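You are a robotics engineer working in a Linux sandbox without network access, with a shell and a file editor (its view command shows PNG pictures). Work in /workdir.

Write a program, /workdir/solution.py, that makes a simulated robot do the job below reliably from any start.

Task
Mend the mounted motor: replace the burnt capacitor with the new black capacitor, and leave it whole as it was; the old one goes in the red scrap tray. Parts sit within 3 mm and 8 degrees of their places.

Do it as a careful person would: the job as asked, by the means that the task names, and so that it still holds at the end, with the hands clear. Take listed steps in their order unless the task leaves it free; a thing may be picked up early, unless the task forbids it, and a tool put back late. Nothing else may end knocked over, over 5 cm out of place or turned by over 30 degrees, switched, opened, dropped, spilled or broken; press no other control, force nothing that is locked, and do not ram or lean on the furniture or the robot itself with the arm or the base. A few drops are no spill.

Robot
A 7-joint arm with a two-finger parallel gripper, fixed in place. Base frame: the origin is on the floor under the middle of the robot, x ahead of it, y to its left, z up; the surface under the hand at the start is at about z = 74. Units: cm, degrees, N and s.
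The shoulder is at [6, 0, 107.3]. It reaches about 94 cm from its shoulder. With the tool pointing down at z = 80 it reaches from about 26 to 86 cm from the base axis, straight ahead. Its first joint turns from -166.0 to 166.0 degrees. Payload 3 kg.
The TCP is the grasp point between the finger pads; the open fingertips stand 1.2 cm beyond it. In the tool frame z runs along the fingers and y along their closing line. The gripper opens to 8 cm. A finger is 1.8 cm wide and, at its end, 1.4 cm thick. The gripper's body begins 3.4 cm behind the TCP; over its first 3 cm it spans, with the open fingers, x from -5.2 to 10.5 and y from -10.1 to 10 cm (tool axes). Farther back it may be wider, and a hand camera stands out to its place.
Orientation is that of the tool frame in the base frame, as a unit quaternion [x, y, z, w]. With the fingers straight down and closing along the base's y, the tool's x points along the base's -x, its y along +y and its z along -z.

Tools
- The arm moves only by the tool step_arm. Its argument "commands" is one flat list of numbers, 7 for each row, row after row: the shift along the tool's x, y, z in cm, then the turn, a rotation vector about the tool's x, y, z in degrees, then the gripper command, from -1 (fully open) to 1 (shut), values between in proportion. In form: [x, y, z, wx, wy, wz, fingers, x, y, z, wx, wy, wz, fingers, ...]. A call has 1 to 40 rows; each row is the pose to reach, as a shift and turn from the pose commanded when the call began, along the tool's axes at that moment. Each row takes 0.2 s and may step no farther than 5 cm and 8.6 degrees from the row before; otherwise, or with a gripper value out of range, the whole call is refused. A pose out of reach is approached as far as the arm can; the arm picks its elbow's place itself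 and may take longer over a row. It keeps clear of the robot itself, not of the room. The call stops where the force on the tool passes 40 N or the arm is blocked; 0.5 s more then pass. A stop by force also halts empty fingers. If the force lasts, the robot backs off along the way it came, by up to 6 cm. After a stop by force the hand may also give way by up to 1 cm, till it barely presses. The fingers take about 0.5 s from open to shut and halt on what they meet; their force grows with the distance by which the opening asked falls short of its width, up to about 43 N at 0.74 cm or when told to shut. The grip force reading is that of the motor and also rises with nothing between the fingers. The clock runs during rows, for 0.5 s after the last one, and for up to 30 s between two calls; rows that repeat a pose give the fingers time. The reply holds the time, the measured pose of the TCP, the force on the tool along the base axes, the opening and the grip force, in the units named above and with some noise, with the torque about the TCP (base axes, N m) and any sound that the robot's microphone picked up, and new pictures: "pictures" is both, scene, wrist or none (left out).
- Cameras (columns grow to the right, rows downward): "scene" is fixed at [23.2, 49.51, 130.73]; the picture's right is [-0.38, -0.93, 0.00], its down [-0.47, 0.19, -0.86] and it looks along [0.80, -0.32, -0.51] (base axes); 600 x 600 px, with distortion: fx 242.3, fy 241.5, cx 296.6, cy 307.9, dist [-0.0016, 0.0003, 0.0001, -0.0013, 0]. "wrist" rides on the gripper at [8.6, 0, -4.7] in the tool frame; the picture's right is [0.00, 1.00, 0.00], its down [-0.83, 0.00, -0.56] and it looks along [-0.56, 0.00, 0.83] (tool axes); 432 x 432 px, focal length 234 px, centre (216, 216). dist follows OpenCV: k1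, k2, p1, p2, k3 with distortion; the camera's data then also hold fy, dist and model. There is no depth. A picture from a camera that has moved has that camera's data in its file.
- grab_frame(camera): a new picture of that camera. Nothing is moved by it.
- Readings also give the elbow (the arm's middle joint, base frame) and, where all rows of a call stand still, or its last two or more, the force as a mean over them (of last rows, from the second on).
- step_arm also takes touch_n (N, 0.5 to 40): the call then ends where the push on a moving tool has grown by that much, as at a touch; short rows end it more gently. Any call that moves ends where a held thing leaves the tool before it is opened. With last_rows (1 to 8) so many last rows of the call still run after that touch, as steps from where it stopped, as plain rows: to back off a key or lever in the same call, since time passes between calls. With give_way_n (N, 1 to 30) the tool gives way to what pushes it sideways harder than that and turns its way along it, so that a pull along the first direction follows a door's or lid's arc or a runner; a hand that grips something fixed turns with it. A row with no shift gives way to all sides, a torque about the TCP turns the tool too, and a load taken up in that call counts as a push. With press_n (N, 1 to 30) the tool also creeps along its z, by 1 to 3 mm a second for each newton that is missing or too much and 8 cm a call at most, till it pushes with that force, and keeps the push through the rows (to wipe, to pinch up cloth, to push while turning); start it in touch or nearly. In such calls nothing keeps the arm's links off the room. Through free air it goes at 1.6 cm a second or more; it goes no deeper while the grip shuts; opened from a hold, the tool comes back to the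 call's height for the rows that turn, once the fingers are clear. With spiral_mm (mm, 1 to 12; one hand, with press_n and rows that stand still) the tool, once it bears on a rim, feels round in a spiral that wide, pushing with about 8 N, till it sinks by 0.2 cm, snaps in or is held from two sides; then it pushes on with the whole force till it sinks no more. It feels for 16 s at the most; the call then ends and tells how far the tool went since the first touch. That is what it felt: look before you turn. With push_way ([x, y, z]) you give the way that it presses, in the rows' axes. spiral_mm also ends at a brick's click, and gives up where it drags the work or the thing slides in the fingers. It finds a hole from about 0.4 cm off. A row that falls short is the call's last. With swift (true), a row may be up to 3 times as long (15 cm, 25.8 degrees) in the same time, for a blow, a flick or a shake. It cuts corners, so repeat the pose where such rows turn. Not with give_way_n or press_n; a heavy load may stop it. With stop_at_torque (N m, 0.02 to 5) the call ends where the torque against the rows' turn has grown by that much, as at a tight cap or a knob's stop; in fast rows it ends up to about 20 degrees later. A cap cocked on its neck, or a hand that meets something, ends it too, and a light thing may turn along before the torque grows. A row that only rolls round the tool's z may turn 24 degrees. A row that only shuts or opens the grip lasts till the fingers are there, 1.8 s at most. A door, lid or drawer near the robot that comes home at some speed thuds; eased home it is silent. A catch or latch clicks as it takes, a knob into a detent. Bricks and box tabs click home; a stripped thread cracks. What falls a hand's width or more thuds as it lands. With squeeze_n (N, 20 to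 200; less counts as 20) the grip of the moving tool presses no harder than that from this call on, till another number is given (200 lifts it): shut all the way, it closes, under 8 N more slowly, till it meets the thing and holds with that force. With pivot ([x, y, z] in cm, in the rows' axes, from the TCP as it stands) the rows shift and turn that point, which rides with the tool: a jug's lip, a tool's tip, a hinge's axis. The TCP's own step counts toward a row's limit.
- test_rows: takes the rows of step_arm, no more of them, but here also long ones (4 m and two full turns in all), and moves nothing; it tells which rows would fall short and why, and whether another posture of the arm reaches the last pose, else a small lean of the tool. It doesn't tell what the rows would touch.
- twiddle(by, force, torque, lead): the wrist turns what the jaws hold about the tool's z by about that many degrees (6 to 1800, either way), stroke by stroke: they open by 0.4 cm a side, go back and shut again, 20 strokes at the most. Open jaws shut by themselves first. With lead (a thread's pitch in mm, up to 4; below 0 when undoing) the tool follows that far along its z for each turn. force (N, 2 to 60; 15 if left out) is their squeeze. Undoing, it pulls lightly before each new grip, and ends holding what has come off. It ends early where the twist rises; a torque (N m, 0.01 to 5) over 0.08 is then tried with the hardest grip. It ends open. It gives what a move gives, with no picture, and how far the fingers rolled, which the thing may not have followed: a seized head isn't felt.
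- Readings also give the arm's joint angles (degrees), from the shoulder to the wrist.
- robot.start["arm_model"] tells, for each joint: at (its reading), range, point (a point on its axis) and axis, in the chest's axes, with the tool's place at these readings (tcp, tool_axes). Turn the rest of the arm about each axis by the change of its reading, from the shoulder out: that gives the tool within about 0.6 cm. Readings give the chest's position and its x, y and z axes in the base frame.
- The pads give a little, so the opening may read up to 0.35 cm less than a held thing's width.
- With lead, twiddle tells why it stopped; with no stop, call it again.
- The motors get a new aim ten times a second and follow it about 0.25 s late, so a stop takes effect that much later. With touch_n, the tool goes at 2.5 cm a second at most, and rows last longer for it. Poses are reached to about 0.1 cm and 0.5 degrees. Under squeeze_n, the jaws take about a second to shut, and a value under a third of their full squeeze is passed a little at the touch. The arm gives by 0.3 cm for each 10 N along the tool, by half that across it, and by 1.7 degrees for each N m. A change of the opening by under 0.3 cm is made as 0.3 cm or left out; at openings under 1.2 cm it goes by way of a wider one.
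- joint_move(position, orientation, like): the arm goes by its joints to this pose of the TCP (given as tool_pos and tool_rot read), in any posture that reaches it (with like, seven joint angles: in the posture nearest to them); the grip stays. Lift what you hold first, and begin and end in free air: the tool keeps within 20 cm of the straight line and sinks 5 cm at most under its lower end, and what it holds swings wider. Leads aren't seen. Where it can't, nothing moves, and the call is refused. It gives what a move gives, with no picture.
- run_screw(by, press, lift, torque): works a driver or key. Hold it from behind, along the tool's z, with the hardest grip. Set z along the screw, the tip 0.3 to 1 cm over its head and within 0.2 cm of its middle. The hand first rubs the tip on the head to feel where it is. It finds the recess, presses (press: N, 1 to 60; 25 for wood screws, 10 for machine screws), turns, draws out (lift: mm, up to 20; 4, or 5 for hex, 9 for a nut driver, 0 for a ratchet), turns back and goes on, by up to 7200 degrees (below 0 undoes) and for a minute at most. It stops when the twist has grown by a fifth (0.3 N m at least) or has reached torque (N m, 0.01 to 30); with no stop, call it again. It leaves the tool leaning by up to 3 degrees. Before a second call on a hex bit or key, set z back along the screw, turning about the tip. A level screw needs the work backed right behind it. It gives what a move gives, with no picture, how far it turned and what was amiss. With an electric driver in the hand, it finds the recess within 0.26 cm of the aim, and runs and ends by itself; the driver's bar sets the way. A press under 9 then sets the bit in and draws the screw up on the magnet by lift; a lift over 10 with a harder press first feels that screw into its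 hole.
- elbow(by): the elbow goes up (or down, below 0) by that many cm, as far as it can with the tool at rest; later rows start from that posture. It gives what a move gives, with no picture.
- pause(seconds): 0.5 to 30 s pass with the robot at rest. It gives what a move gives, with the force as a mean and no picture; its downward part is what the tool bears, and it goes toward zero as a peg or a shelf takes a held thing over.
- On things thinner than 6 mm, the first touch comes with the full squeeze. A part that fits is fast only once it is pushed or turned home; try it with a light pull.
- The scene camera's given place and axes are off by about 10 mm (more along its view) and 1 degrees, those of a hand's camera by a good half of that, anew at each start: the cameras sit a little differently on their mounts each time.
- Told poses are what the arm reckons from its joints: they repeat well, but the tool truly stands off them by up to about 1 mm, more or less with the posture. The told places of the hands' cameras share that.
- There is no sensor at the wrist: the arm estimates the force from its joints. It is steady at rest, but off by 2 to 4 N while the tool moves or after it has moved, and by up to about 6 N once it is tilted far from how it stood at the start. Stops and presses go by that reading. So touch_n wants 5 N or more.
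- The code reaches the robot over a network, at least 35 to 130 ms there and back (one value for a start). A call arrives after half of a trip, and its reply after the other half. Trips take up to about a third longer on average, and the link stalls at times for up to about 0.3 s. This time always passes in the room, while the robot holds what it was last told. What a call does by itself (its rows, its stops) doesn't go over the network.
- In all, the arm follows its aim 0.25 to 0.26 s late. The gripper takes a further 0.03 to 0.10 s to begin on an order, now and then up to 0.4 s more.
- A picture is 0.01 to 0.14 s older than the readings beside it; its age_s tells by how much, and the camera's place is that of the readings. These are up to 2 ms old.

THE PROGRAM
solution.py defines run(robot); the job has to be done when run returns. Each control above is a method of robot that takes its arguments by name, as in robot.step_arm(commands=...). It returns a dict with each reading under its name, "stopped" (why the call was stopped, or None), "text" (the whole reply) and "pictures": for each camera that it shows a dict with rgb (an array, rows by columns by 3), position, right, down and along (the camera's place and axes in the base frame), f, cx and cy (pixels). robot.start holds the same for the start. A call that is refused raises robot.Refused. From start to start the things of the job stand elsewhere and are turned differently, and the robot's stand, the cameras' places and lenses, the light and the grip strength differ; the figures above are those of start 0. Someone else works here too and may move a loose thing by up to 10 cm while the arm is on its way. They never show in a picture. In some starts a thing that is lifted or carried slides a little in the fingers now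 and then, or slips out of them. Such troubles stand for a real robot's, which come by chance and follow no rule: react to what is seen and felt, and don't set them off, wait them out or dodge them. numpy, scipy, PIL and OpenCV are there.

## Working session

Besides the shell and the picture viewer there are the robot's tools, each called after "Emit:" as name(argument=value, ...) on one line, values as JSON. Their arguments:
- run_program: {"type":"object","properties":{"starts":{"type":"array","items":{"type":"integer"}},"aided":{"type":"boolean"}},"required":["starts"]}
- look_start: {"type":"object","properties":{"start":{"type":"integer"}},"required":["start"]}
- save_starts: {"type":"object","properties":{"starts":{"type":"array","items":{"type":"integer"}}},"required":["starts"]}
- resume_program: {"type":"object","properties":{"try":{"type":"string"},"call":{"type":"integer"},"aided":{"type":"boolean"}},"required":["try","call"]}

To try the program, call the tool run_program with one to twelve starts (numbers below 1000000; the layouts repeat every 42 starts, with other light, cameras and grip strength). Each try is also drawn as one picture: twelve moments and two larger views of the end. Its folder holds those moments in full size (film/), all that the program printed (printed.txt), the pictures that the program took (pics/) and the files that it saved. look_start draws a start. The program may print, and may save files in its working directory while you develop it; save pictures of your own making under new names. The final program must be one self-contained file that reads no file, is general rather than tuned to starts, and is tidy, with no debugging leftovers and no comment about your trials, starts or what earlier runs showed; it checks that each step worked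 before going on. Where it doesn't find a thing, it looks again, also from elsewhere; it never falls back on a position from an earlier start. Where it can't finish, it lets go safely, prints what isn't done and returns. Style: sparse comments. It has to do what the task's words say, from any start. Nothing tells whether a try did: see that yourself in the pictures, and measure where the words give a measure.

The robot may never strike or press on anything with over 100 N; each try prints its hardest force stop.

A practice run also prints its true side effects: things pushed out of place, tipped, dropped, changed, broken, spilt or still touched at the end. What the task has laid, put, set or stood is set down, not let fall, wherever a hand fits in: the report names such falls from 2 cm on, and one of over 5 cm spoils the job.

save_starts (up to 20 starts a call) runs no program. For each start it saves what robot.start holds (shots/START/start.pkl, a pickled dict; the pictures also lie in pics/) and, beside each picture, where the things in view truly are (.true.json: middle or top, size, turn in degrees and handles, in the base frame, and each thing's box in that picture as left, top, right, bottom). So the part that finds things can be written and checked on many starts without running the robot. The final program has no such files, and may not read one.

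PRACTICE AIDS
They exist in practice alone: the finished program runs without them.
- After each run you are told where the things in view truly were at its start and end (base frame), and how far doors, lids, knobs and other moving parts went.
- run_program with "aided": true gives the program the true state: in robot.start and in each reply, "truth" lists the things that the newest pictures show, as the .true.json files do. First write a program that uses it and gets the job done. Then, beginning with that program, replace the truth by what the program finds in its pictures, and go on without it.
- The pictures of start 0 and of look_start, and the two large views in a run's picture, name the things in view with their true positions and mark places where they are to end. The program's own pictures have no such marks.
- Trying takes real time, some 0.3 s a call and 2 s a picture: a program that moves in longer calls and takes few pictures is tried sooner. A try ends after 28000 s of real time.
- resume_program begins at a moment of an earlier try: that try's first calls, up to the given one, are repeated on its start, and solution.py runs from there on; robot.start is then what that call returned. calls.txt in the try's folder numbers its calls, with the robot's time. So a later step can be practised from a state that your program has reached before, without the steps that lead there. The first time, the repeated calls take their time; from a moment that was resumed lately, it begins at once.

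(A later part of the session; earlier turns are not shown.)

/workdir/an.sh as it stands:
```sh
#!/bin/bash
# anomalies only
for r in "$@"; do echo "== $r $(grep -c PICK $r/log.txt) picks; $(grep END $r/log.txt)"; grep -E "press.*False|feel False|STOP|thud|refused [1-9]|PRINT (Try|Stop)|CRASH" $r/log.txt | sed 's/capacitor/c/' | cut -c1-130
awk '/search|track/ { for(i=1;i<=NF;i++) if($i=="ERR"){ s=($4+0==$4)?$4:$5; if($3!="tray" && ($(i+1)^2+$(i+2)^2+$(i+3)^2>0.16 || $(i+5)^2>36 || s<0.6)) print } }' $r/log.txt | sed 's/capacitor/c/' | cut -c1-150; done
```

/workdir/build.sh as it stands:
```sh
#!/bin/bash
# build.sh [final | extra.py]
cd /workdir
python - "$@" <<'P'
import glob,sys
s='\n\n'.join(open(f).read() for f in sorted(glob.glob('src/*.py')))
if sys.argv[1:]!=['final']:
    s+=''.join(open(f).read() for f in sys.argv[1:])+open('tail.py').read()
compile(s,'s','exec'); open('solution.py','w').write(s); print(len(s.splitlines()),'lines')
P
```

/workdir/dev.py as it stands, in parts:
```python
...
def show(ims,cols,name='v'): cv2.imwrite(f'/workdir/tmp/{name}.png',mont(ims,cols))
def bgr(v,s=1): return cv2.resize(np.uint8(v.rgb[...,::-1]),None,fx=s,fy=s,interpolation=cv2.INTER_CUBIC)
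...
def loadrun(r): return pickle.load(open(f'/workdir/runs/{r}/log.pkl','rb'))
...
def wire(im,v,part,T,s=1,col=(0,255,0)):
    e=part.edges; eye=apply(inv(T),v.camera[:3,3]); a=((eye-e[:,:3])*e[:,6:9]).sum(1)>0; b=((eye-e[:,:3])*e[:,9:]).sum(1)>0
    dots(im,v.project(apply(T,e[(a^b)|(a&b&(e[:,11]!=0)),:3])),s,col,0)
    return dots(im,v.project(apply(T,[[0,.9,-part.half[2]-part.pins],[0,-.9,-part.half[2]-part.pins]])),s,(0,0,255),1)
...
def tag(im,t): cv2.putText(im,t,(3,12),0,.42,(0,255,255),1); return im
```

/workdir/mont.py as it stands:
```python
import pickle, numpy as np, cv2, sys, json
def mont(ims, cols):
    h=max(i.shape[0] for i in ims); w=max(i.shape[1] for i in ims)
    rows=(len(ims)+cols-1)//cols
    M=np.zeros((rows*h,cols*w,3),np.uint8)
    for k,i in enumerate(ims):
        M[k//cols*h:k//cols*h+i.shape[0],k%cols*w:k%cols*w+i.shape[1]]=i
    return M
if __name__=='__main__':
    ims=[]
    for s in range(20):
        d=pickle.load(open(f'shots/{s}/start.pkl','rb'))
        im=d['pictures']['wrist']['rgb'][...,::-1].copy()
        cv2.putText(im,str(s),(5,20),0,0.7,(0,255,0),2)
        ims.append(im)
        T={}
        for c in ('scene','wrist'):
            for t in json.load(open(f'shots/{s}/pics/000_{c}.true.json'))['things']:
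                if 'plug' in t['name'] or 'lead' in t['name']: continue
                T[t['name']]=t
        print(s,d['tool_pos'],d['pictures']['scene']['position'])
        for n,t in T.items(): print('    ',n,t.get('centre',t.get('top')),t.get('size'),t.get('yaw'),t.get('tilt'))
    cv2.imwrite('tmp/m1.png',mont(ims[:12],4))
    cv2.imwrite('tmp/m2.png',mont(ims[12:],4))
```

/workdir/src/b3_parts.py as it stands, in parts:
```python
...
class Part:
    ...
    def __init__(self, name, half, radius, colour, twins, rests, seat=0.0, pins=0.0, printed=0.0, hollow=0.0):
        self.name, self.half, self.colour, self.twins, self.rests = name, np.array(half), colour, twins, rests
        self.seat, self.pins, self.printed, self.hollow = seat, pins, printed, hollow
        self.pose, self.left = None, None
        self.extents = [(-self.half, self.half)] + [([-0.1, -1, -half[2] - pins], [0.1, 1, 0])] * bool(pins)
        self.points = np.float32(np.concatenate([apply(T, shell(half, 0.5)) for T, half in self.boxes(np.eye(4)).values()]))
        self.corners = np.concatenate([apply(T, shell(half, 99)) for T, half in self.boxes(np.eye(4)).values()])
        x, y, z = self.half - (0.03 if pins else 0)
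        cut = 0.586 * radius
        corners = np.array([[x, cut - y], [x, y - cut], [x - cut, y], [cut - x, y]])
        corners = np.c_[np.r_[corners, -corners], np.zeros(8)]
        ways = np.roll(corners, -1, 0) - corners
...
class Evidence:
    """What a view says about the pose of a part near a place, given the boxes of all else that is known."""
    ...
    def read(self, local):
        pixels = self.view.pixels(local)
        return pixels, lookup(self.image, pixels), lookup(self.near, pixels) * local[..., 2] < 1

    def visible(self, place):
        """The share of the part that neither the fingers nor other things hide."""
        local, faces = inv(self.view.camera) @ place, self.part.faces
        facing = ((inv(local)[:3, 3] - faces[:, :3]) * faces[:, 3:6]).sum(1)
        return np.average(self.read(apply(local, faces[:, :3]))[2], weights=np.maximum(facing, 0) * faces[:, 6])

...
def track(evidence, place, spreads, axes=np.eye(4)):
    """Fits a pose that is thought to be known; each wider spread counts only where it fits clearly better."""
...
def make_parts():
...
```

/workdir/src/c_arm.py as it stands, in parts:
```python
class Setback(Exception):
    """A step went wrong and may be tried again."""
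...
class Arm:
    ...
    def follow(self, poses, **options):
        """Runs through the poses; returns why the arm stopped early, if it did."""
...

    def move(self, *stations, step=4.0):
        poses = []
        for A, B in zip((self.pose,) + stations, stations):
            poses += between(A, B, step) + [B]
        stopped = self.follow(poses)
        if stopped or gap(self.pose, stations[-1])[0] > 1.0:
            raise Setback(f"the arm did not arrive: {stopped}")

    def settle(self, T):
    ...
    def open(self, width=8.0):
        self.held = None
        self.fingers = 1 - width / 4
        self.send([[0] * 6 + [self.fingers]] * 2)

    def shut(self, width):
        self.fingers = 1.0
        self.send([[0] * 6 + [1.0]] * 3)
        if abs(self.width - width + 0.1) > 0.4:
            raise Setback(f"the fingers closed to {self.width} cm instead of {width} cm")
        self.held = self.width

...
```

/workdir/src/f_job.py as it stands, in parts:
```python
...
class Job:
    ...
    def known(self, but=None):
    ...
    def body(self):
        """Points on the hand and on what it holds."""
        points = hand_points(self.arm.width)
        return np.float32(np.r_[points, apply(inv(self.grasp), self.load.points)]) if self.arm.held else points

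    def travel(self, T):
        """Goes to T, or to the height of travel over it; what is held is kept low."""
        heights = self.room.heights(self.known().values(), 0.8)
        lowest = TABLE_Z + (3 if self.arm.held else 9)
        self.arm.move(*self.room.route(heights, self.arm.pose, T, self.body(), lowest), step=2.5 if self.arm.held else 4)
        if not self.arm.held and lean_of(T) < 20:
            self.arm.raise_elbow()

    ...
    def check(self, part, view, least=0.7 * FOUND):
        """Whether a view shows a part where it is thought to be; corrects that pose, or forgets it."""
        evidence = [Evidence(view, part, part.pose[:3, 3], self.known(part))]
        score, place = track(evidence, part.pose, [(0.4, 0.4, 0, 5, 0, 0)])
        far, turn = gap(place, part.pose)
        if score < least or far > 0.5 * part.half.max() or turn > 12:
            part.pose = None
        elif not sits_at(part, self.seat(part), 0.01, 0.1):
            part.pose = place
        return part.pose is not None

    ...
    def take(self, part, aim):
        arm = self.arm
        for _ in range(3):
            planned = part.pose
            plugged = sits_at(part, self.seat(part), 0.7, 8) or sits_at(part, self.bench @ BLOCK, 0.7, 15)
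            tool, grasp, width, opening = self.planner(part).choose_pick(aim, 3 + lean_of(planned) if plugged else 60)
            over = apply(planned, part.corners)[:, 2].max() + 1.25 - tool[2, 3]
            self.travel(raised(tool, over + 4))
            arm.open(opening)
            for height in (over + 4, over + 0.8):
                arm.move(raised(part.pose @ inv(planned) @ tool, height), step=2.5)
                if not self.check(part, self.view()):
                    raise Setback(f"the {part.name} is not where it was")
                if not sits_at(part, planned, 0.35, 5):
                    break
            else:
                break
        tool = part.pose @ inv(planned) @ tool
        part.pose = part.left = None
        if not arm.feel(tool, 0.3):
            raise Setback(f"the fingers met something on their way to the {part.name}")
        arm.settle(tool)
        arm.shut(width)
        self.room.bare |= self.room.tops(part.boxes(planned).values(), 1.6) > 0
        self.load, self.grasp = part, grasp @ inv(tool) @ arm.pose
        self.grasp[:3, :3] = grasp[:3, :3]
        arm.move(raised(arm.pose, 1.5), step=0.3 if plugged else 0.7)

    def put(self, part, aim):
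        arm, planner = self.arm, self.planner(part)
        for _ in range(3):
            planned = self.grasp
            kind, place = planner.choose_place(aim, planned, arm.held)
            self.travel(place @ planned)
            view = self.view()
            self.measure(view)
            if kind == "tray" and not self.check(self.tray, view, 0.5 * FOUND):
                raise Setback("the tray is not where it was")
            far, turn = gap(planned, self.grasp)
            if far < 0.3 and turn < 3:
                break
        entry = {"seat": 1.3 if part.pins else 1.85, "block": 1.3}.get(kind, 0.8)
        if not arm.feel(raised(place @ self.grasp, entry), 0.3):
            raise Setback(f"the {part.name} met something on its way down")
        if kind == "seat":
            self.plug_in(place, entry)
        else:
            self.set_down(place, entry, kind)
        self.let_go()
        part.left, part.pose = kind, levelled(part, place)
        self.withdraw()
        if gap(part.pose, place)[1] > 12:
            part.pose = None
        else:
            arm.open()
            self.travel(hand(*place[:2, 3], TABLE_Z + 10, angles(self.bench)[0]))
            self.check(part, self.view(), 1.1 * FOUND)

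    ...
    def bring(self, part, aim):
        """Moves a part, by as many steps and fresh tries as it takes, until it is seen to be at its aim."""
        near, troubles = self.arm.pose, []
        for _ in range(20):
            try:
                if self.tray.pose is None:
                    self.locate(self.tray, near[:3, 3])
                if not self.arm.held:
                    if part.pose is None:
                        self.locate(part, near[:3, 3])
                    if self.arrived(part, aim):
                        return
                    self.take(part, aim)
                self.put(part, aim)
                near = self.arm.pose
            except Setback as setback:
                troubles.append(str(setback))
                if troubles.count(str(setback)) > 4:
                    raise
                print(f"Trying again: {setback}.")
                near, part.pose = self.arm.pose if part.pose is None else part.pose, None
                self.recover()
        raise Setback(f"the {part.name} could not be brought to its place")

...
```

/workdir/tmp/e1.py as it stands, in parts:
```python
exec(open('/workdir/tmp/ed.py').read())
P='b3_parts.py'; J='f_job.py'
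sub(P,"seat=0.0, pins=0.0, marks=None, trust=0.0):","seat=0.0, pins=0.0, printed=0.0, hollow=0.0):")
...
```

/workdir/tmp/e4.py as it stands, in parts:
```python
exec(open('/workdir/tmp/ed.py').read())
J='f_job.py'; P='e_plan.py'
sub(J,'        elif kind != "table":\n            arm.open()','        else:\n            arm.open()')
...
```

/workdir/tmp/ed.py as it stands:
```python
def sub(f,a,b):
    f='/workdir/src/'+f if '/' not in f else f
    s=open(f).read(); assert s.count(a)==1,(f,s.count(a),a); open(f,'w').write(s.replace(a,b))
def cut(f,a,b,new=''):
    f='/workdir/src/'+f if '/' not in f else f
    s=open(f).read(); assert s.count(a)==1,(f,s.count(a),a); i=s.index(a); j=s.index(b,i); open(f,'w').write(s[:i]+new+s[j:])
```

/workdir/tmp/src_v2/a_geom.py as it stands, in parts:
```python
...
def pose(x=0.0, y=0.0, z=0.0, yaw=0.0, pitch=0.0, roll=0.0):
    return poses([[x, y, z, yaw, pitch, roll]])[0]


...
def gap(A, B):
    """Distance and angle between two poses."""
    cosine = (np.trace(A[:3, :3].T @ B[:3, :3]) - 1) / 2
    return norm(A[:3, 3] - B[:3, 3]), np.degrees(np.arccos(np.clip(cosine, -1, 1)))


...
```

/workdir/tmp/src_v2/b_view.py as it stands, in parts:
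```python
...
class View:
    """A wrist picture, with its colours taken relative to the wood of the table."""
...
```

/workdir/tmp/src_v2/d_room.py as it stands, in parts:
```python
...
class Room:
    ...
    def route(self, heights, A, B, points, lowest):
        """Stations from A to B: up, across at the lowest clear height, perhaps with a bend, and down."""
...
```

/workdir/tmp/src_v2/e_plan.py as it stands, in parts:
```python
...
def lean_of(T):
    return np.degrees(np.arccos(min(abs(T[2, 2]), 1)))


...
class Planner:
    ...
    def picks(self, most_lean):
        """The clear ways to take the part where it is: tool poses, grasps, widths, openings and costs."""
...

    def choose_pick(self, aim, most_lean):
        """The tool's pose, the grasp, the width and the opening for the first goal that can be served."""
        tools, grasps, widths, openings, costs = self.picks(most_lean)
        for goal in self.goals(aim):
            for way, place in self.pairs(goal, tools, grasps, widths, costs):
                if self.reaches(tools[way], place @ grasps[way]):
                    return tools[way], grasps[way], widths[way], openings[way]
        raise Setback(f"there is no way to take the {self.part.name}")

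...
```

```bash
cd /workdir && python - <<'P'
exec(open('tmp/ed.py').read())
sub('f_job.py','''        """Whether a view shows a part where it is thought to be; corrects that pose, or forgets it."""
        evidence = [Evidence(view, part, part.pose[:3, 3], self.known(part))]
        score, place = track(evidence, part.pose, [(0.4, 0.4, 0, 5, 0, 0)])
        far, turn = gap(place, part.pose)
        if score < least or''','''        """Whether a view agrees with where a part is thought to be; corrects that pose, or forgets it."""
        evidence = Evidence(view, part, part.pose[:3, 3], self.known(part))
        share = evidence.visible(part.pose)
        if share < 0.3:
            return True
        score, place = track([evidence], part.pose, [(0.4, 0.4, 0, 5, 0, 0)])
        far, turn = gap(place, part.pose)
        if score < least * share or''')
sub('f_job.py','''what is held is kept low."""''','''what is held is carried low and slowly."""''')
sub('f_job.py','''        self.arm.move(*self.room.route(heights, self.arm.pose, T, self.body(), lowest), step=2.5 if self.arm.held else 4)
''','''        care = dict(step=2.5, touch_n=18) if self.arm.held else {}
        self.arm.move(*self.room.route(heights, self.arm.pose, T, self.body(), lowest), **care)
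''')
sub('c_arm.py','def move(self, *stations, step=4.0):','def move(self, *stations, step=4.0, **options):')
sub('c_arm.py','''        stopped = self.follow(poses)
        if stopped or gap(self.pose, stations[-1])[0] > 1.0:
            raise Setback(f"the arm did not arrive: {stopped}")
''','''        if self.follow(poses, **options) or gap(self.pose, stations[-1])[0] > 1.0:
            raise Setback("the arm was held up on its way")
''')
sub('f_job.py','''        arm = self.arm
        for _ in range(3):
            planned = part.pose
''','''        arm, missed = self.arm, part.missed
        for _ in range(3):
            planned = part.pose
''')
sub('f_job.py','''choose_pick(aim, 3 + lean_of(planned) if plugged else 60)
''','''choose_pick(aim, 3 + lean_of(planned) if plugged else 60, missed)
            part.missed = missed + [tool]
''')
sub('f_job.py','''        arm.shut(width)
        self.room.bare''','''        arm.shut(width)
        part.missed = []
        self.room.bare''')
sub('b3_parts.py','self.pose, self.left = None, None','self.pose, self.left, self.missed = None, None, []')
sub('e_plan.py','''    def choose_pick(self, aim, most_lean):
        """The tool's pose, the grasp, the width and the opening for the first goal that can be served."""
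        tools, grasps, widths, openings, costs = self.picks(most_lean)
''','''    def choose_pick(self, aim, most_lean, missed):
        """The tool's pose, the grasp, the width and the opening for the first goal that can be served."""
        tools, grasps, widths, openings, costs = self.picks(most_lean)
        for T in missed:
            costs += 15 * (norm(tools[:, :3, 3] - T[:3, 3], axis=1) < 2) * (norm(tools[:, :3, 0] - T[:3, 0], axis=1) < 0.6)
''')
sub('f_job.py','for _ in range(20):','for _ in range(30):')
sub('f_job.py','troubles.count(str(setback)) > 4','troubles.count(str(setback)) > 8')
P
./build.sh
```

```text
1415 lines
```

Emit:
run_program(starts=[61,59,54,63,64,65,66,67], aided=true)

```text
start 61: the program ran to its end; ended at 318 s after 212 calls; force stops 0; side effects: none; picture: runs/049_start61/film.png
truly, at the start (base frame, cm): new black capacitor middle [69.1, 29.0, 75.3], turned 162.0 degrees; grey capacitor cover middle [60.7, 24.0, 77.2], turned -90.0 degrees; scrap tray top [56.5, 40.1, 74.4], turned -71.0 degrees; green plug middle [54.3, 0.1, 74.6], turned 90.0 degrees; brown plug middle [54.3, -4.1, 74.6], turned 90.0 degrees; yellow plug middle [54.3, -8.3, 74.6], turned 90.0 degrees; blue plug middle [54.3, -12.5, 74.6], turned 90.0 degrees; green lead middle [66.2, 0.1, 74.3]; brown lead middle [66.2, -4.1, 74.3]; yellow lead middle [66.2, -8.4, 74.3]; blue lead middle [66.2, -12.6, 74.3]
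truly, at the end (base frame, cm): grey capacitor cover middle [60.7, 24.0, 77.2], turned -90.0 degrees; burnt capacitor middle [57.4, 40.0, 75.4], turned -103.0 degrees; scrap tray top [56.6, 40.1, 74.4], turned -71.0 degrees; red scrap tray middle [56.6, 40.1, 75.5], turned -71.0 degrees; green lead middle [66.2, 0.1, 74.3]; leaflet middle [89.2, 36.2, 87.3], turned -101.0 degrees; brown lead middle [66.2, -4.1, 74.3]; green plug middle [78.1, 0.1, 74.6], turned 90.0 degrees; brown plug middle [78.1, -4.1, 74.6], turned 90.0 degrees; yellow plug middle [78.1, -8.3, 74.6], turned 90.0 degrees
The motor is mended and the burnt capacitor is in the tray.

start 59: the program ran to its end; ended at 657 s after 416 calls; force stops 0; side effects: none; picture: runs/049_start59/film.png
truly, at the start (base frame, cm): new black capacitor middle [54.3, -32.4, 75.0], turned 12.0 degrees; grey capacitor cover middle [67.0, -33.0, 77.2], turned -135.0 degrees; scrap tray top [75.2, -21.0, 74.4], turned -110.0 degrees; green plug middle [45.5, -45.4, 74.6], turned 45.0 degrees; brown plug middle [42.6, -48.4, 74.6], turned 45.0 degrees; yellow plug middle [39.6, -51.3, 74.6], turned 45.0 degrees; blue plug middle [36.6, -54.3, 74.6], turned 45.0 degrees; green lead middle [53.9, -53.8, 74.3]
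truly, at the end (base frame, cm): grey capacitor cover middle [67.0, -33.0, 77.2], turned -135.0 degrees; burnt capacitor middle [75.1, -20.7, 75.4], turned -141.0 degrees; scrap tray top [75.3, -20.8, 74.4], turned -110.0 degrees; red scrap tray middle [75.3, -20.8, 75.5], turned -110.0 degrees; leaflet middle [85.5, -49.0, 87.3], turned -147.0 degrees; green plug middle [45.5, -45.4, 74.6], turned 45.0 degrees; green lead middle [53.9, -53.8, 74.3]; brown plug middle [42.6, -48.4, 74.6], turned 45.0 degrees; brown lead middle [50.9, -56.8, 74.3]; green plug middle [62.4, -62.2, 74.6], turned 45.0 degrees; yellow plug middle [39.6, -51.3, 74.6], turned 45.0 degrees; brown plug middle [59.4, -65.2, 74.6], turned 45.0 degrees; yellow lead middle [47.9, -59.8, 74.3]; yellow plug middle [56.4, -68.2, 74.6], turned 45.0 degrees; blue plug middle [36.6, -54.3, 74.6], turned 45.0 degrees; blue lead middle [45.0, -62.8, 74.3]
Trying again: the part slipped out of the fingers.
Trying again: the part slipped out of the fingers.
Trying again: the cover is not where it was.
Trying again: the part slipped out of the fingers.
Trying again: the part slipped out of the fingers.
The motor is mended and the burnt capacitor is in the tray.

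start 54: the program ran to its end; ended at 358 s after 238 calls; force stops 0; side effects: none; picture: runs/049_start54/film.png
truly, at the start (base frame, cm): new black capacitor middle [50.6, 11.6, 75.0], turned -127.0 degrees; grey capacitor cover middle [60.7, 29.0, 77.2], turned -90.0 degrees; scrap tray top [64.8, 43.5, 74.4], turned -93.0 degrees; green plug middle [54.3, 5.1, 74.6], turned 90.0 degrees; red scrap tray middle [64.8, 43.5, 75.5], turned -93.0 degrees; brown plug middle [54.3, 0.9, 74.6], turned 90.0 degrees; green lead middle [66.2, 5.1, 74.3]; yellow plug middle [54.3, -3.3, 74.6], turned 90.0 degrees
truly, at the end (base frame, cm): grey capacitor cover middle [60.7, 29.0, 77.2], turned -90.0 degrees; burnt capacitor middle [64.7, 42.4, 75.4], turned -4.0 degrees; scrap tray top [64.8, 43.5, 74.4], turned -93.0 degrees; red scrap tray middle [64.8, 43.5, 75.5], turned -93.0 degrees; green plug middle [54.3, 5.1, 74.6], turned 90.0 degrees; green lead middle [66.2, 5.1, 74.3]; leaflet middle [88.6, 42.4, 87.3], turned -79.0 degrees; brown plug middle [54.3, 0.9, 74.6], turned 90.0 degrees; brown lead middle [66.2, 0.9, 74.3]; green plug middle [78.1, 5.1, 74.6], turned 90.0 degrees; yellow plug middle [54.3, -3.3, 74.6], turned 90.0 degrees; brown plug middle [78.1, 0.9, 74.6], turned 90.0 degrees; yellow lead middle [66.2, -3.4, 74.3]; yellow plug middle [78.1, -3.3, 74.6], turned 90.0 degrees; blue plug middle [54.3, -7.5, 74.6], turned 90.0 degrees; blue lead middle [66.2, -7.5, 74.3]
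Trying again: the tray is not where it was.
The motor is mended and the burnt capacitor is in the tray.

start 63: the program ran to its end; ended at 321 s after 209 calls; force stops 0; side effects: none; picture: runs/049_start63/film.png
truly, at the start (base frame, cm): new black capacitor middle [51.5, 30.0, 75.0], turned -100.0 degrees; grey capacitor cover middle [70.7, 29.0, 77.2], turned -90.0 degrees; scrap tray top [72.7, 40.7, 74.4], turned -87.0 degrees; yellow plug middle [64.3, -3.3, 74.6], turned 90.0 degrees; brown plug middle [64.3, 0.9, 74.6], turned 90.0 degrees; blue plug middle [64.3, -7.5, 74.6], turned 90.0 degrees; green plug middle [64.3, 5.1, 74.6], turned 90.0 degrees
truly, at the end (base frame, cm): grey capacitor cover middle [70.7, 29.0, 77.2], turned -90.0 degrees; burnt capacitor middle [71.8, 40.6, 75.4], turned -89.0 degrees; scrap tray top [72.7, 40.7, 74.4], turned -87.0 degrees; red scrap tray middle [72.7, 40.7, 75.5], turned -87.0 degrees; green plug middle [64.3, 5.1, 74.6], turned 90.0 degrees; green lead middle [76.2, 5.1, 74.3]; brown plug middle [64.3, 0.9, 74.6], turned 90.0 degrees; brown lead middle [76.2, 0.9, 74.3]; green plug middle [88.1, 5.1, 74.6], turned 90.0 degrees; leaflet middle [101.7, 43.7, 87.3], turned -92.0 degrees; yellow plug middle [64.3, -3.3, 74.6], turned 90.0 degrees; brown plug middle [88.1, 0.9, 74.6], turned 90.0 degrees; yellow lead middle [76.2, -3.4, 74.3]; yellow plug middle [88.1, -3.3, 74.6], turned 90.0 degrees; blue plug middle [64.3, -7.5, 74.6], turned 90.0 degrees; blue lead middle [76.2, -7.6, 74.3]
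The motor is mended and the burnt capacitor is in the tray.

start 64: the program ran to its end; ended at 327 s after 216 calls; force stops 0; side effects: none; picture: runs/049_start64/film.png
truly, at the start (base frame, cm): new black capacitor middle [41.2, 58.0, 75.0], turned 26.0 degrees; grey capacitor cover middle [33.0, 59.9, 77.2], turned -45.0 degrees; scrap tray top [23.1, 75.9, 74.4], turned -45.0 degrees
truly, at the end (base frame, cm): grey capacitor cover middle [33.0, 59.9, 77.2], turned -45.0 degrees; burnt capacitor middle [22.7, 75.4, 75.4], turned -47.0 degrees; scrap tray top [23.1, 75.9, 74.4], turned -45.0 degrees; red scrap tray middle [23.1, 75.9, 75.5], turned -45.0 degrees; leaflet middle [48.9, 85.3, 87.3], turned -39.0 degrees; green lead middle [53.8, 46.8, 74.3]; brown lead middle [56.8, 43.9, 74.3]; green plug middle [62.2, 55.3, 74.6], turned 135.0 degrees; brown plug middle [65.2, 52.3, 74.6], turned 135.0 degrees; yellow plug middle [68.2, 49.4, 74.6], turned 135.0 degrees
Trying again: the new capacitor is not where it was.
The motor is mended and the burnt capacitor is in the tray.

start 65: the program ran to its end; ended at 543 s after 364 calls; force stops 0; side effects: none; picture: runs/049_start65/film.png
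truly, at the start (base frame, cm): new black capacitor middle [52.7, 25.7, 75.0], turned -94.0 degrees; grey capacitor cover middle [60.7, 29.0, 77.2], turned -90.0 degrees; scrap tray top [58.3, 44.2, 74.4], turned -57.0 degrees; yellow plug middle [54.3, -3.3, 74.6], turned 90.0 degrees; blue plug middle [54.3, -7.5, 74.6], turned 90.0 degrees; brown plug middle [54.3, 0.9, 74.6], turned 90.0 degrees; green plug middle [54.3, 5.1, 74.6], turned 90.0 degrees; yellow lead middle [66.2, -3.4, 74.3]; blue lead middle [66.2, -7.5, 74.3]; brown lead middle [66.2, 0.9, 74.3]; green lead middle [66.2, 5.1, 74.3]
truly, at the end (base frame, cm): grey capacitor cover middle [60.7, 29.0, 77.2], turned -90.0 degrees; burnt capacitor middle [57.8, 44.0, 75.4], turned -85.0 degrees; scrap tray top [58.3, 44.2, 74.4], turned -57.0 degrees; red scrap tray middle [58.3, 44.2, 75.5], turned -57.0 degrees; leaflet middle [88.1, 39.1, 87.3], turned -82.0 degrees; green plug middle [54.3, 5.1, 74.6], turned 90.0 degrees; green lead middle [66.2, 5.1, 74.3]; brown lead middle [66.2, 0.9, 74.3]; green plug middle [78.1, 5.1, 74.6], turned 90.0 degrees; brown plug middle [78.1, 0.9, 74.6], turned 90.0 degrees; yellow plug middle [78.1, -3.3, 74.6], turned 90.0 degrees
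Trying again: the part slipped out of the fingers.
Trying again: the part slipped out of the fingers.
Trying again: the part slipped out of the fingers.
The motor is mended and the burnt capacitor is in the tray.

start 66: the program ran to its end; ended at 304 s after 213 calls; force stops 0; side effects: none; picture: runs/049_start66/film.png
truly, at the start (base frame, cm): new black capacitor middle [62.7, 5.2, 75.0], turned -70.0 degrees; grey capacitor cover middle [70.7, 24.0, 77.2], turned -90.0 degrees; scrap tray top [51.0, 26.5, 74.4], turned -162.0 degrees; brown plug middle [64.3, -4.1, 74.6], turned 90.0 degrees; green plug middle [64.3, 0.1, 74.6], turned 90.0 degrees; yellow plug middle [64.3, -8.3, 74.6], turned 90.0 degrees; blue plug middle [64.3, -12.5, 74.6], turned 90.0 degrees
truly, at the end (base frame, cm): grey capacitor cover middle [70.7, 24.0, 77.2], turned -90.0 degrees; burnt capacitor middle [50.2, 26.7, 75.4], turned -103.0 degrees; scrap tray top [51.0, 26.6, 74.4], turned -162.0 degrees; red scrap tray middle [51.0, 26.6, 75.5], turned -162.0 degrees; green plug middle [64.3, 0.1, 74.6], turned 90.0 degrees; green lead middle [76.2, 0.1, 74.3]; leaflet middle [101.2, 29.7, 87.3], turned -92.0 degrees; brown plug middle [64.3, -4.1, 74.6], turned 90.0 degrees; brown lead middle [76.2, -4.1, 74.3]; green plug middle [88.1, 0.1, 74.6], turned 90.0 degrees; yellow plug middle [64.3, -8.3, 74.6], turned 90.0 degrees; brown plug middle [88.1, -4.1, 74.6], turned 90.0 degrees; yellow lead middle [76.2, -8.4, 74.3]; yellow plug middle [88.1, -8.3, 74.6], turned 90.0 degrees; blue plug middle [64.3, -12.5, 74.6], turned 90.0 degrees; blue lead middle [76.2, -12.6, 74.3]
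The motor is mended and the burnt capacitor is in the tray.

start 67: the program ran to its end; ended at 308 s after 205 calls; force stops 0; side effects: none; picture: runs/049_start67/film.png
truly, at the start (base frame, cm): new black capacitor middle [70.2, 12.8, 75.0], turned 111.0 degrees; grey capacitor cover middle [60.7, 24.0, 77.2], turned -90.0 degrees; scrap tray top [62.9, 40.3, 74.4], turned -104.0 degrees; green plug middle [54.3, 0.1, 74.6], turned 90.0 degrees; brown plug middle [54.3, -4.1, 74.6], turned 90.0 degrees; yellow plug middle [54.3, -8.3, 74.6], turned 90.0 degrees; blue plug middle [54.3, -12.5, 74.6], turned 90.0 degrees; green lead middle [66.2, 0.1, 74.3]; brown lead middle [66.2, -4.1, 74.3]; yellow lead middle [66.2, -8.4, 74.3]
truly, at the end (base frame, cm): grey capacitor cover middle [60.7, 24.0, 77.2], turned -90.0 degrees; burnt capacitor middle [61.8, 40.1, 75.4], turned -71.0 degrees; scrap tray top [63.0, 40.3, 74.4], turned -104.0 degrees; red scrap tray middle [63.0, 40.3, 75.5], turned -104.0 degrees; leaflet middle [87.4, 28.4, 87.3], turned -93.0 degrees; green plug middle [54.3, 0.1, 74.6], turned 90.0 degrees; green lead middle [66.2, 0.1, 74.3]; brown plug middle [54.3, -4.1, 74.6], turned 90.0 degrees; brown lead middle [66.2, -4.1, 74.3]; green plug middle [78.1, 0.1, 74.6], turned 90.0 degrees; yellow plug middle [54.3, -8.3, 74.6], turned 90.0 degrees; brown plug middle [78.1, -4.1, 74.6], turned 90.0 degrees; yellow lead middle [66.2, -8.4, 74.3]; yellow plug middle [78.1, -8.3, 74.6], turned 90.0 degrees; blue plug middle [54.3, -12.5, 74.6], turned 90.0 degrees; blue lead middle [66.2, -12.6, 74.3]
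The motor is mended and the burnt capacitor is in the tray.
```

```bash
cd /workdir; ./an.sh runs/049_*
```

```text
== runs/049_start54 6 picks;  357.7 END cpu 82
 180.8 PRINT Trying again: the tray is not where it was.
 293.5   press (28,) {'spiral_mm': 3} False (-0.15 -0.11 4.68|0.2 -0.7 0.9) [2.5, -1.1, 1.2] 3: it sank and bears again, or is hel
 180.8   track burnt c 0.54 (3.92 14.34 3.24|yaw -2.9 tilt 35.7 roll -0.4) d 0.08 0.0 ERR 0.27 -0.09 -0.03 tilt 1.7 v 29
== runs/049_start59 14 picks;  657.0 END cpu 163
 169.4 PRINT Trying again: the part slipped out of the fingers.
 328.9 PRINT Trying again: the part slipped out of the fingers.
 479.1 PRINT Trying again: the cover is not where it was.
 543.2 PRINT Trying again: the part slipped out of the fingers.
 585.8 PRINT Trying again: the part slipped out of the fingers.
 226.9   track burnt c 0.54 (3.57 7.03 0.95|yaw 16.8 tilt 90.0 roll 0.0) d 0.08 0.1 ERR 0.11 -0.25 -0.05 tilt 0.0 v 34
 250.4   track burnt c 0.04 (-18.81 -12.30 4.12|yaw -179.6 tilt 89.1 roll -0.0) d 0.28 0.0 ERR 0.08 -0.22 0.00 tilt 0.1 v 35
 479.1   track cover -0.74 (-9.71 1.04 2.30|yaw -178.8 tilt 180.0 roll 0.0) d 1.96 180.0 ERR 7.27 -6.82 -0.00 tilt 180.0 v 66
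== runs/049_start61 6 picks;  318.1 END cpu 65
== runs/049_start63 6 picks;  321.1 END cpu 73
 252.3   press (28,) {'spiral_mm': 3} False (-0.06 -0.09 4.64|-0.1 0.3 2.1) [-0.9, -0.3, 2.3] 3: it sank and bears again, or is he
== runs/049_start64 7 picks;  327.1 END cpu 80
  47.3 PRINT Trying again: the new c is not where it was.
 189.3 PICK burnt c tray hand (0.00 0.00 4.33|0.0 0.0 0.0) off [0.   0.   0.93] w 3.8 5.6 refused 1 cpu 0.3
  47.3   track new c 0.00 (10.43 2.86 1.01|yaw -24.8 tilt 90.0 roll 0.0) d 12.05 95.4 ERR 6.15 15.36 0.00 tilt 0.0 v 8
== runs/049_start65 11 picks;  542.7 END cpu 124
  17.5 PICK new c block hand (-8.38 -3.30 1.58|175.5 4.0 0.5) off [0.62 0.   0.  ] w 3.8 5.6 refused 3 cpu 0.7
  91.6 PRINT Trying again: the part slipped out of the fingers.
 134.3 PRINT Trying again: the part slipped out of the fingers.
 190.2   feel False left 1.53 (-3.80 -12.56 3.98|2.9 -34.9 -0.2) [-1.6, 1.6, 2.1] 4: the force on the tool changed by as much as w
 194.2   press (10,) {'spiral_mm': 4} False (-3.64 -12.58 3.15|3.2 -36.0 -0.6) [0.4, 1.2, 1.7] 3: it sank and bears again, or is h
 310.8 PRINT Trying again: the part slipped out of the fingers.
 475.4   press (28,) {'spiral_mm': 3} False (-0.10 -0.10 4.58|0.3 -1.8 1.0) [-2.5, -1.4, 0.8] 3: it sank and bears again, or is he
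 462.2   track new c 1.50 (-0.17 0.10 5.42|yaw 0.8 tilt 0.0 roll 0.3) d 0.15 0.0 ERR -0.32 0.27 0.02 tilt 0.0 v 64
== runs/049_start66 6 picks;  303.9 END cpu 62
  17.0 PICK new c block hand (-8.43 -18.97 1.62|19.7 -2.0 -0.3) off [0.62 0.   0.  ] w 3.8 5.6 refused 3 cpu 0.8
== runs/049_start67 6 picks;  308.2 END cpu 66
```

```bash
cd /workdir && awk '$1>165 && $1<235' runs/049_start54/log.txt | grep -v letgo | cut -c1-160; echo; awk '$1>160 && $1<400' runs/049_start59/log.txt | grep -v -E "letgo|feel True" | cut -c1-160; cat > tmp/v1.py <<'P'
exec(open('/workdir/dev.py').read())
ims=[]; P={p.name:p for p in make_parts()}
for r,k in eval(sys.argv[1]):
    d=loadrun(r); e=d['log'][k]; v=View(e['pic'],e['w'],d['mount']); im=bgr(v)
    for n,T in e['poses'].items():
        if T is not None and n in sys.argv[2:]: wire(im,v,P[n],T)
    ims.append(tag(im,r+' '+str(k)))
show(ims,min(3,len(ims)))
P
python tmp/v1.py "[('049_start54',28),('049_start54',29),('049_start59',35)]" tray
```

```text
 165.9   feel True left 0.05 (-0.03 -0.04 4.33|-0.1 -0.2 0.1) [2.0, -0.8, 2.3]  
 167.3   shut 3.81 [34.1, 38.0, -6.1, 110.2, 6.9, 32.4, 23.5]
 169.2   heard pop
 169.2 PLACE burnt capacitor tray (3.89 14.39 2.67|yaw -2.8 tilt 28.0 roll 0.0) hand (3.44 14.35 3.55|-2.8 -28.0 0.0) cpu 0.0
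 176.8   carried (3.41 14.38 7.08|-2.6 -28.2 0.1) bottom 3.9
 176.8   track burnt capacitor 1.33 (4.18 14.35 5.66|yaw -1.8 tilt 32.2 roll -0.2) d 0.62 3.9 ERR 0.20 -0.07 -0.02 tilt 2.2 v 28
 176.8   track tray 0.85 (4.14 14.28 1.60|yaw 87.3 tilt 0.0 roll 0.0) d 0.28 0.1 ERR 0.13 -0.23 1.10 tilt 0.0 v 28
 176.8 PLACE burnt capacitor tray (3.89 14.39 2.50|yaw -2.8 tilt 36.0 roll 0.0) hand (3.04 14.41 3.86|-3.9 -32.0 0.5) cpu 0.0
 180.8   carried (3.00 14.38 4.63|-3.9 -31.7 0.4) bottom 1.2
 180.8   track burnt capacitor 0.54 (3.92 14.34 3.24|yaw -2.9 tilt 35.7 roll -0.4) d 0.08 0.0 ERR 0.27 -0.09 -0.03 tilt 1.7 v 29
 180.8   track tray 0.11 (4.02 14.35 1.60|yaw 87.7 tilt 0.0 roll 0.0) d 0.14 0.4 ERR 0.01 -0.16 1.10 tilt 0.0 v 29
 180.8 PRINT Trying again: the tray is not where it was.
 190.2   carried (2.09 14.60 15.57|-17.9 12.1 0.1) bottom 11.5
 193.3   carried (2.28 13.89 15.11|36.9 12.0 -0.1) bottom 11.0
 196.4   carried (3.07 13.48 15.88|91.8 12.0 -0.2) bottom 11.8
 196.4 search tray 0.74 (3.95 14.48 1.60|yaw 87.4 tilt 0.0 roll 0.0) ERR -0.06 -0.03 1.10 tilt 0.0 v 32 cpu 3.9
 204.8   carried (1.69 15.20 18.77|-17.9 12.0 -0.0) bottom 14.7
 207.9   carried (2.04 13.04 18.64|36.1 11.9 0.0) bottom 14.5
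 211.1   carried (4.03 12.12 18.64|91.8 11.9 -0.1) bottom 14.5
 211.1 search tray 0.82 (3.96 14.46 1.60|yaw 87.6 tilt 0.0 roll 0.0) ERR -0.05 -0.06 1.10 tilt 0.0 v 35 cpu 3.8
 211.1 PLACE burnt capacitor tray (3.96 14.46 2.79|yaw 87.6 tilt 20.0 roll 0.0) hand (3.99 13.95 4.35|86.4 -16.0 0.7) cpu 0.0
 221.9   carried (3.90 13.93 5.21|86.6 -15.8 0.6) bottom 1.3
 221.9   track burnt capacitor 0.99 (3.94 14.59 3.41|yaw 87.4 tilt 19.9 roll 0.6) d 0.33 0.0 ERR 0.03 0.03 -0.11 tilt -2.1 v 36
 221.9   track tray 0.81 (3.89 14.39 1.60|yaw 87.1 tilt 0.0 roll 0.0) d 0.10 0.5 ERR -0.12 -0.13 1.10 tilt 0.0 v 36
 221.9 PLACE burnt capacitor tray (3.96 14.46 2.67|yaw 87.6 tilt 28.0 roll 0.0) hand (3.95 13.49 4.36|86.9 -24.0 0.1) cpu 0.0
 225.2   carried (3.97 13.54 5.34|86.7 -24.1 0.2) bottom 1.4
 225.2   track burnt capacitor 0.99 (3.99 14.43 3.62|yaw 87.4 tilt 28.2 roll 0.1) d 0.02 0.0 ERR -0.01 0.03 -0.18 tilt -1.8 v 37
 225.2   track tray 0.77 (4.00 14.35 1.60|yaw 86.5 tilt 0.0 roll 0.0) d 0.11 0.6 ERR -0.01 -0.16 1.10 tilt 0.0 v 37
 227.8   feel True left 0.06 (3.95 13.54 5.11|86.8 -24.0 0.1) [3.4, -1.0, -0.1]  
 230.1   feel True left 0.53 (3.97 13.51 4.19|87.3 -24.0 0.1) [1.5, -0.7, 0.4] 8: the force on the tool changed by as much as was asked; th 

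 164.4   shut 3.79 [-19.4, 48.4, -10.6, 90.9, 12.0, 41.7, 9.6]
 166.3   heard pop
 166.3 PLACE burnt capacitor tray (-2.72 14.34 2.64|yaw -5.0 tilt 24.0 roll 0.0) hand (-3.19 14.41 3.50|-5.0 -24.0 0.0) cpu 0.0
 169.4 PRINT Trying again: the part slipped out of the fingers.
 181.2 search burnt capacitor 0.78 (3.54 7.14 0.99|yaw 17.2 tilt 90.0 roll 0.0) ERR 0.09 -0.13 -0.01 tilt 0.0 v 29 cpu 11.5
 206.0 search burnt capacitor 0.89 (3.55 7.12 0.95|yaw 16.7 tilt 90.0 roll 0.0) ERR 0.09 -0.16 -0.05 tilt 0.0 v 32 cpu 9.7
 206.0 PICK burnt capacitor tray hand (3.76 7.98 1.57|-73.3 -6.0 0.0) off [ 0.62  0.76 -0.45] w 3.9 5.7 refused 0 cpu 0.3
 225.2   track burnt capacitor 0.78 (3.55 7.11 0.95|yaw 16.8 tilt 90.0 roll 0.0) d 0.01 0.0 ERR 0.09 -0.16 -0.05 tilt 0.0 v 33
 226.9   track burnt capacitor 0.54 (3.57 7.03 0.95|yaw 16.8 tilt 90.0 roll 0.0) d 0.08 0.1 ERR 0.11 -0.25 -0.05 tilt 0.0 v 34
 234.0   shut 3.84 [-8.3, 65.3, -21.5, 66.4, 17.0, 51.8, 89.9]
 235.5 PLACE burnt capacitor table (-19.00 -12.00 1.00|yaw -180.0 tilt 90.0 roll 0.0) hand (-19.38 -12.82 1.64|90.0 -6.0 -0.0) cpu 0.0
 250.4   carried (-19.28 -12.81 4.61|89.7 -5.8 -0.0) bottom 3.0
 250.4   track burnt capacitor 0.04 (-18.81 -12.30 4.12|yaw -179.6 tilt 89.1 roll -0.0) d 0.28 0.0 ERR 0.08 -0.22 0.00 tilt 0.1 v 35
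 265.2   track burnt capacitor 1.64 (-19.04 -12.22 1.00|yaw -178.9 tilt 90.0 roll -0.0) d 0.22 1.1 ERR -0.01 -0.14 0.00 tilt 0.0 v 37
 265.2 PICK burnt capacitor tray hand (-19.04 -12.22 1.62|1.1 -0.0 -0.0) off [0.62 0.   0.  ] w 3.8 5.6 refused 0 cpu 0.7
 270.4   track burnt capacitor 1.37 (-19.02 -12.25 1.00|yaw -178.7 tilt 90.0 roll -0.0) d 0.04 0.1 ERR 0.01 -0.17 0.00 tilt 0.0 v 38
 272.1   track burnt capacitor 0.89 (-19.02 -12.24 1.00|yaw -179.2 tilt 90.0 roll -0.0) d 0.01 0.5 ERR 0.02 -0.17 0.00 tilt 0.0 v 39
 277.0   shut 3.72 [-41.9, 27.6, 4.3, 138.3, -8.4, 14.2, 14.7]
 278.5 PLACE burnt capacitor tray (-2.72 14.34 1.40|yaw 175.0 tilt 90.0 roll 0.0) hand (-2.71 14.32 1.96|-5.0 -0.0 -0.0) cpu 0.0
 294.9   carried (-2.83 14.40 5.24|-4.5 0.2 0.1) bottom 3.7
 294.9   track burnt capacitor 1.19 (-2.92 14.31 4.74|yaw 175.7 tilt 92.5 roll -0.2) d 0.10 2.0 ERR -0.10 -0.19 0.05 tilt 2.5 v 40
 294.9   track tray 0.83 (-2.74 14.58 1.50|yaw 115.0 tilt 0.0 roll 0.0) d 0.24 0.0 ERR 0.11 -0.10 1.10 tilt 0.0 v 40
 308.1   track burnt capacitor 1.28 (-2.62 14.38 1.40|yaw 174.1 tilt 90.0 roll 0.0) d 0.12 0.9 ERR -0.01 -0.18 0.00 tilt 0.0 v 42
 308.1 PICK new capacitor seat hand (-2.98 -12.56 3.53|-0.3 0.0 0.0) off [0.   0.   0.93] w 3.8 5.6 refused 0 cpu 0.2
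 314.0   track new capacitor 2.08 (-3.00 -12.59 2.60|yaw 179.1 tilt 0.0 roll 0.0) d 0.05 0.6 ERR 0.00 -0.19 0.05 tilt 0.0 v 43
 315.8   track new capacitor 2.09 (-3.02 -12.60 2.60|yaw 179.3 tilt 0.0 roll 0.0) d 0.01 0.2 ERR -0.01 -0.19 0.05 tilt 0.0 v 44
 322.9   shut 3.77 [-42.0, 41.0, 3.4, 105.6, -4.0, 33.5, 9.7]
 324.7 PLACE new capacitor seat (0.00 -0.00 3.40|yaw 180.0 tilt 0.0 roll 0.0) hand (-0.04 0.00 4.39|-0.0 0.0 0.0) cpu 0.0
 328.9 PRINT Trying again: the part slipped out of the fingers.
 340.6 search new capacitor 1.74 (1.53 -7.30 0.90|yaw 179.6 tilt 90.0 roll -0.0) ERR 0.07 -0.20 -0.11 tilt 0.0 v 47 cpu 12.7
 340.6 PICK new capacitor seat hand (1.08 -7.30 1.52|89.6 -0.0 0.0) off [ 0.62  0.   -0.45] w 3.9 5.7 refused 0 cpu 0.5
 357.9   track new capacitor 1.78 (1.50 -7.28 0.90|yaw 179.8 tilt 90.0 roll -0.0) d 0.03 0.2 ERR 0.04 -0.18 -0.11 tilt 0.0 v 48
 359.8   track new capacitor 1.58 (1.52 -7.26 0.90|yaw 179.9 tilt 90.0 roll -0.0) d 0.03 0.1 ERR 0.06 -0.16 -0.11 tilt 0.0 v 49
 366.6   shut 3.82 [-48.0, 51.7, 15.3, 90.8, -18.9, 40.1, -68.6]
 368.1 PLACE new capacitor table (-19.00 -12.00 1.00|yaw -180.0 tilt 90.0 roll 0.0) hand (-19.50 -12.00 1.60|90.0 0.0 -0.0) cpu 0.0
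 378.1   carried (-19.48 -11.98 3.32|89.9 0.1 0.1) bottom 1.7
 378.1   track new capacitor 1.43 (-18.96 -12.05 2.83|yaw 179.7 tilt 89.9 roll 0.0) d 0.08 0.0 ERR 0.14 -0.18 0.02 tilt -0.1 v 50
 392.2   track new capacitor 2.12 (-19.11 -11.95 1.00|yaw -179.7 tilt 90.0 roll -0.0) d 0.12 0.3 ERR -0.07 -0.16 0.00 tilt 0.0 v 52
 392.2 PICK new capacitor seat hand (-18.18 -11.95 1.62|0.3 52.0 -0.0) off [0.62 0.   0.93] w 3.8 5.6 refused 0 cpu 0.4
 398.3   track new capacitor 1.69 (-19.06 -11.91 1.00|yaw -179.7 tilt 90.0 roll -0.0) d 0.07 0.0 ERR -0.03 -0.11 0.00 tilt 0.0 v 53
```

View /workdir/tmp/v.png

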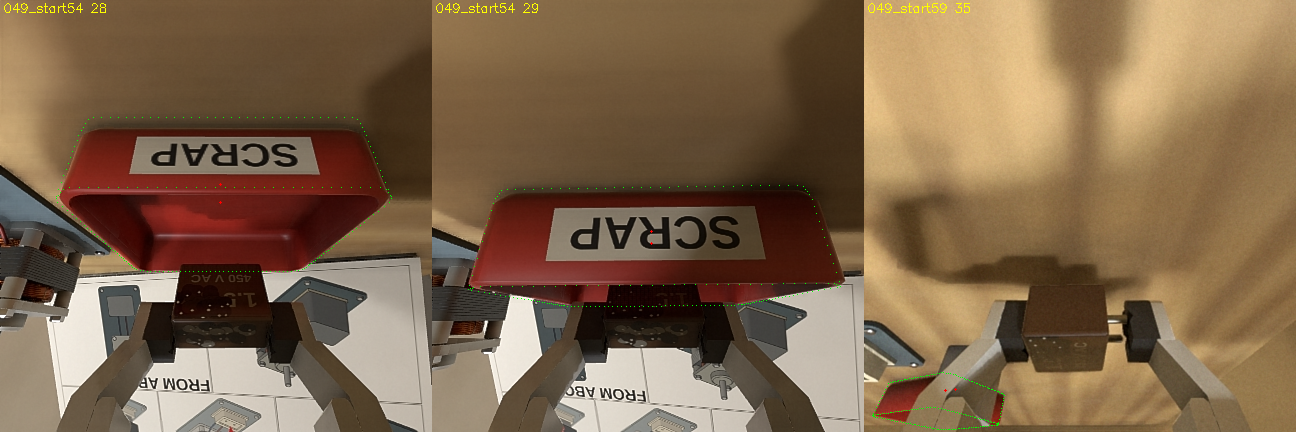

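```bash
cd /workdir && python - <<'P'
exec(open('tmp/ed.py').read())
sub('f_job.py','''        for _ in range(3):
            planned = self.grasp
''','''        for again in range(3):
            planned = self.grasp
''')
sub('f_job.py','if kind == "tray" and not self.check(','if kind == "tray" and not again and not self.check(')
P
./build.sh
```

```text
1415 lines
```

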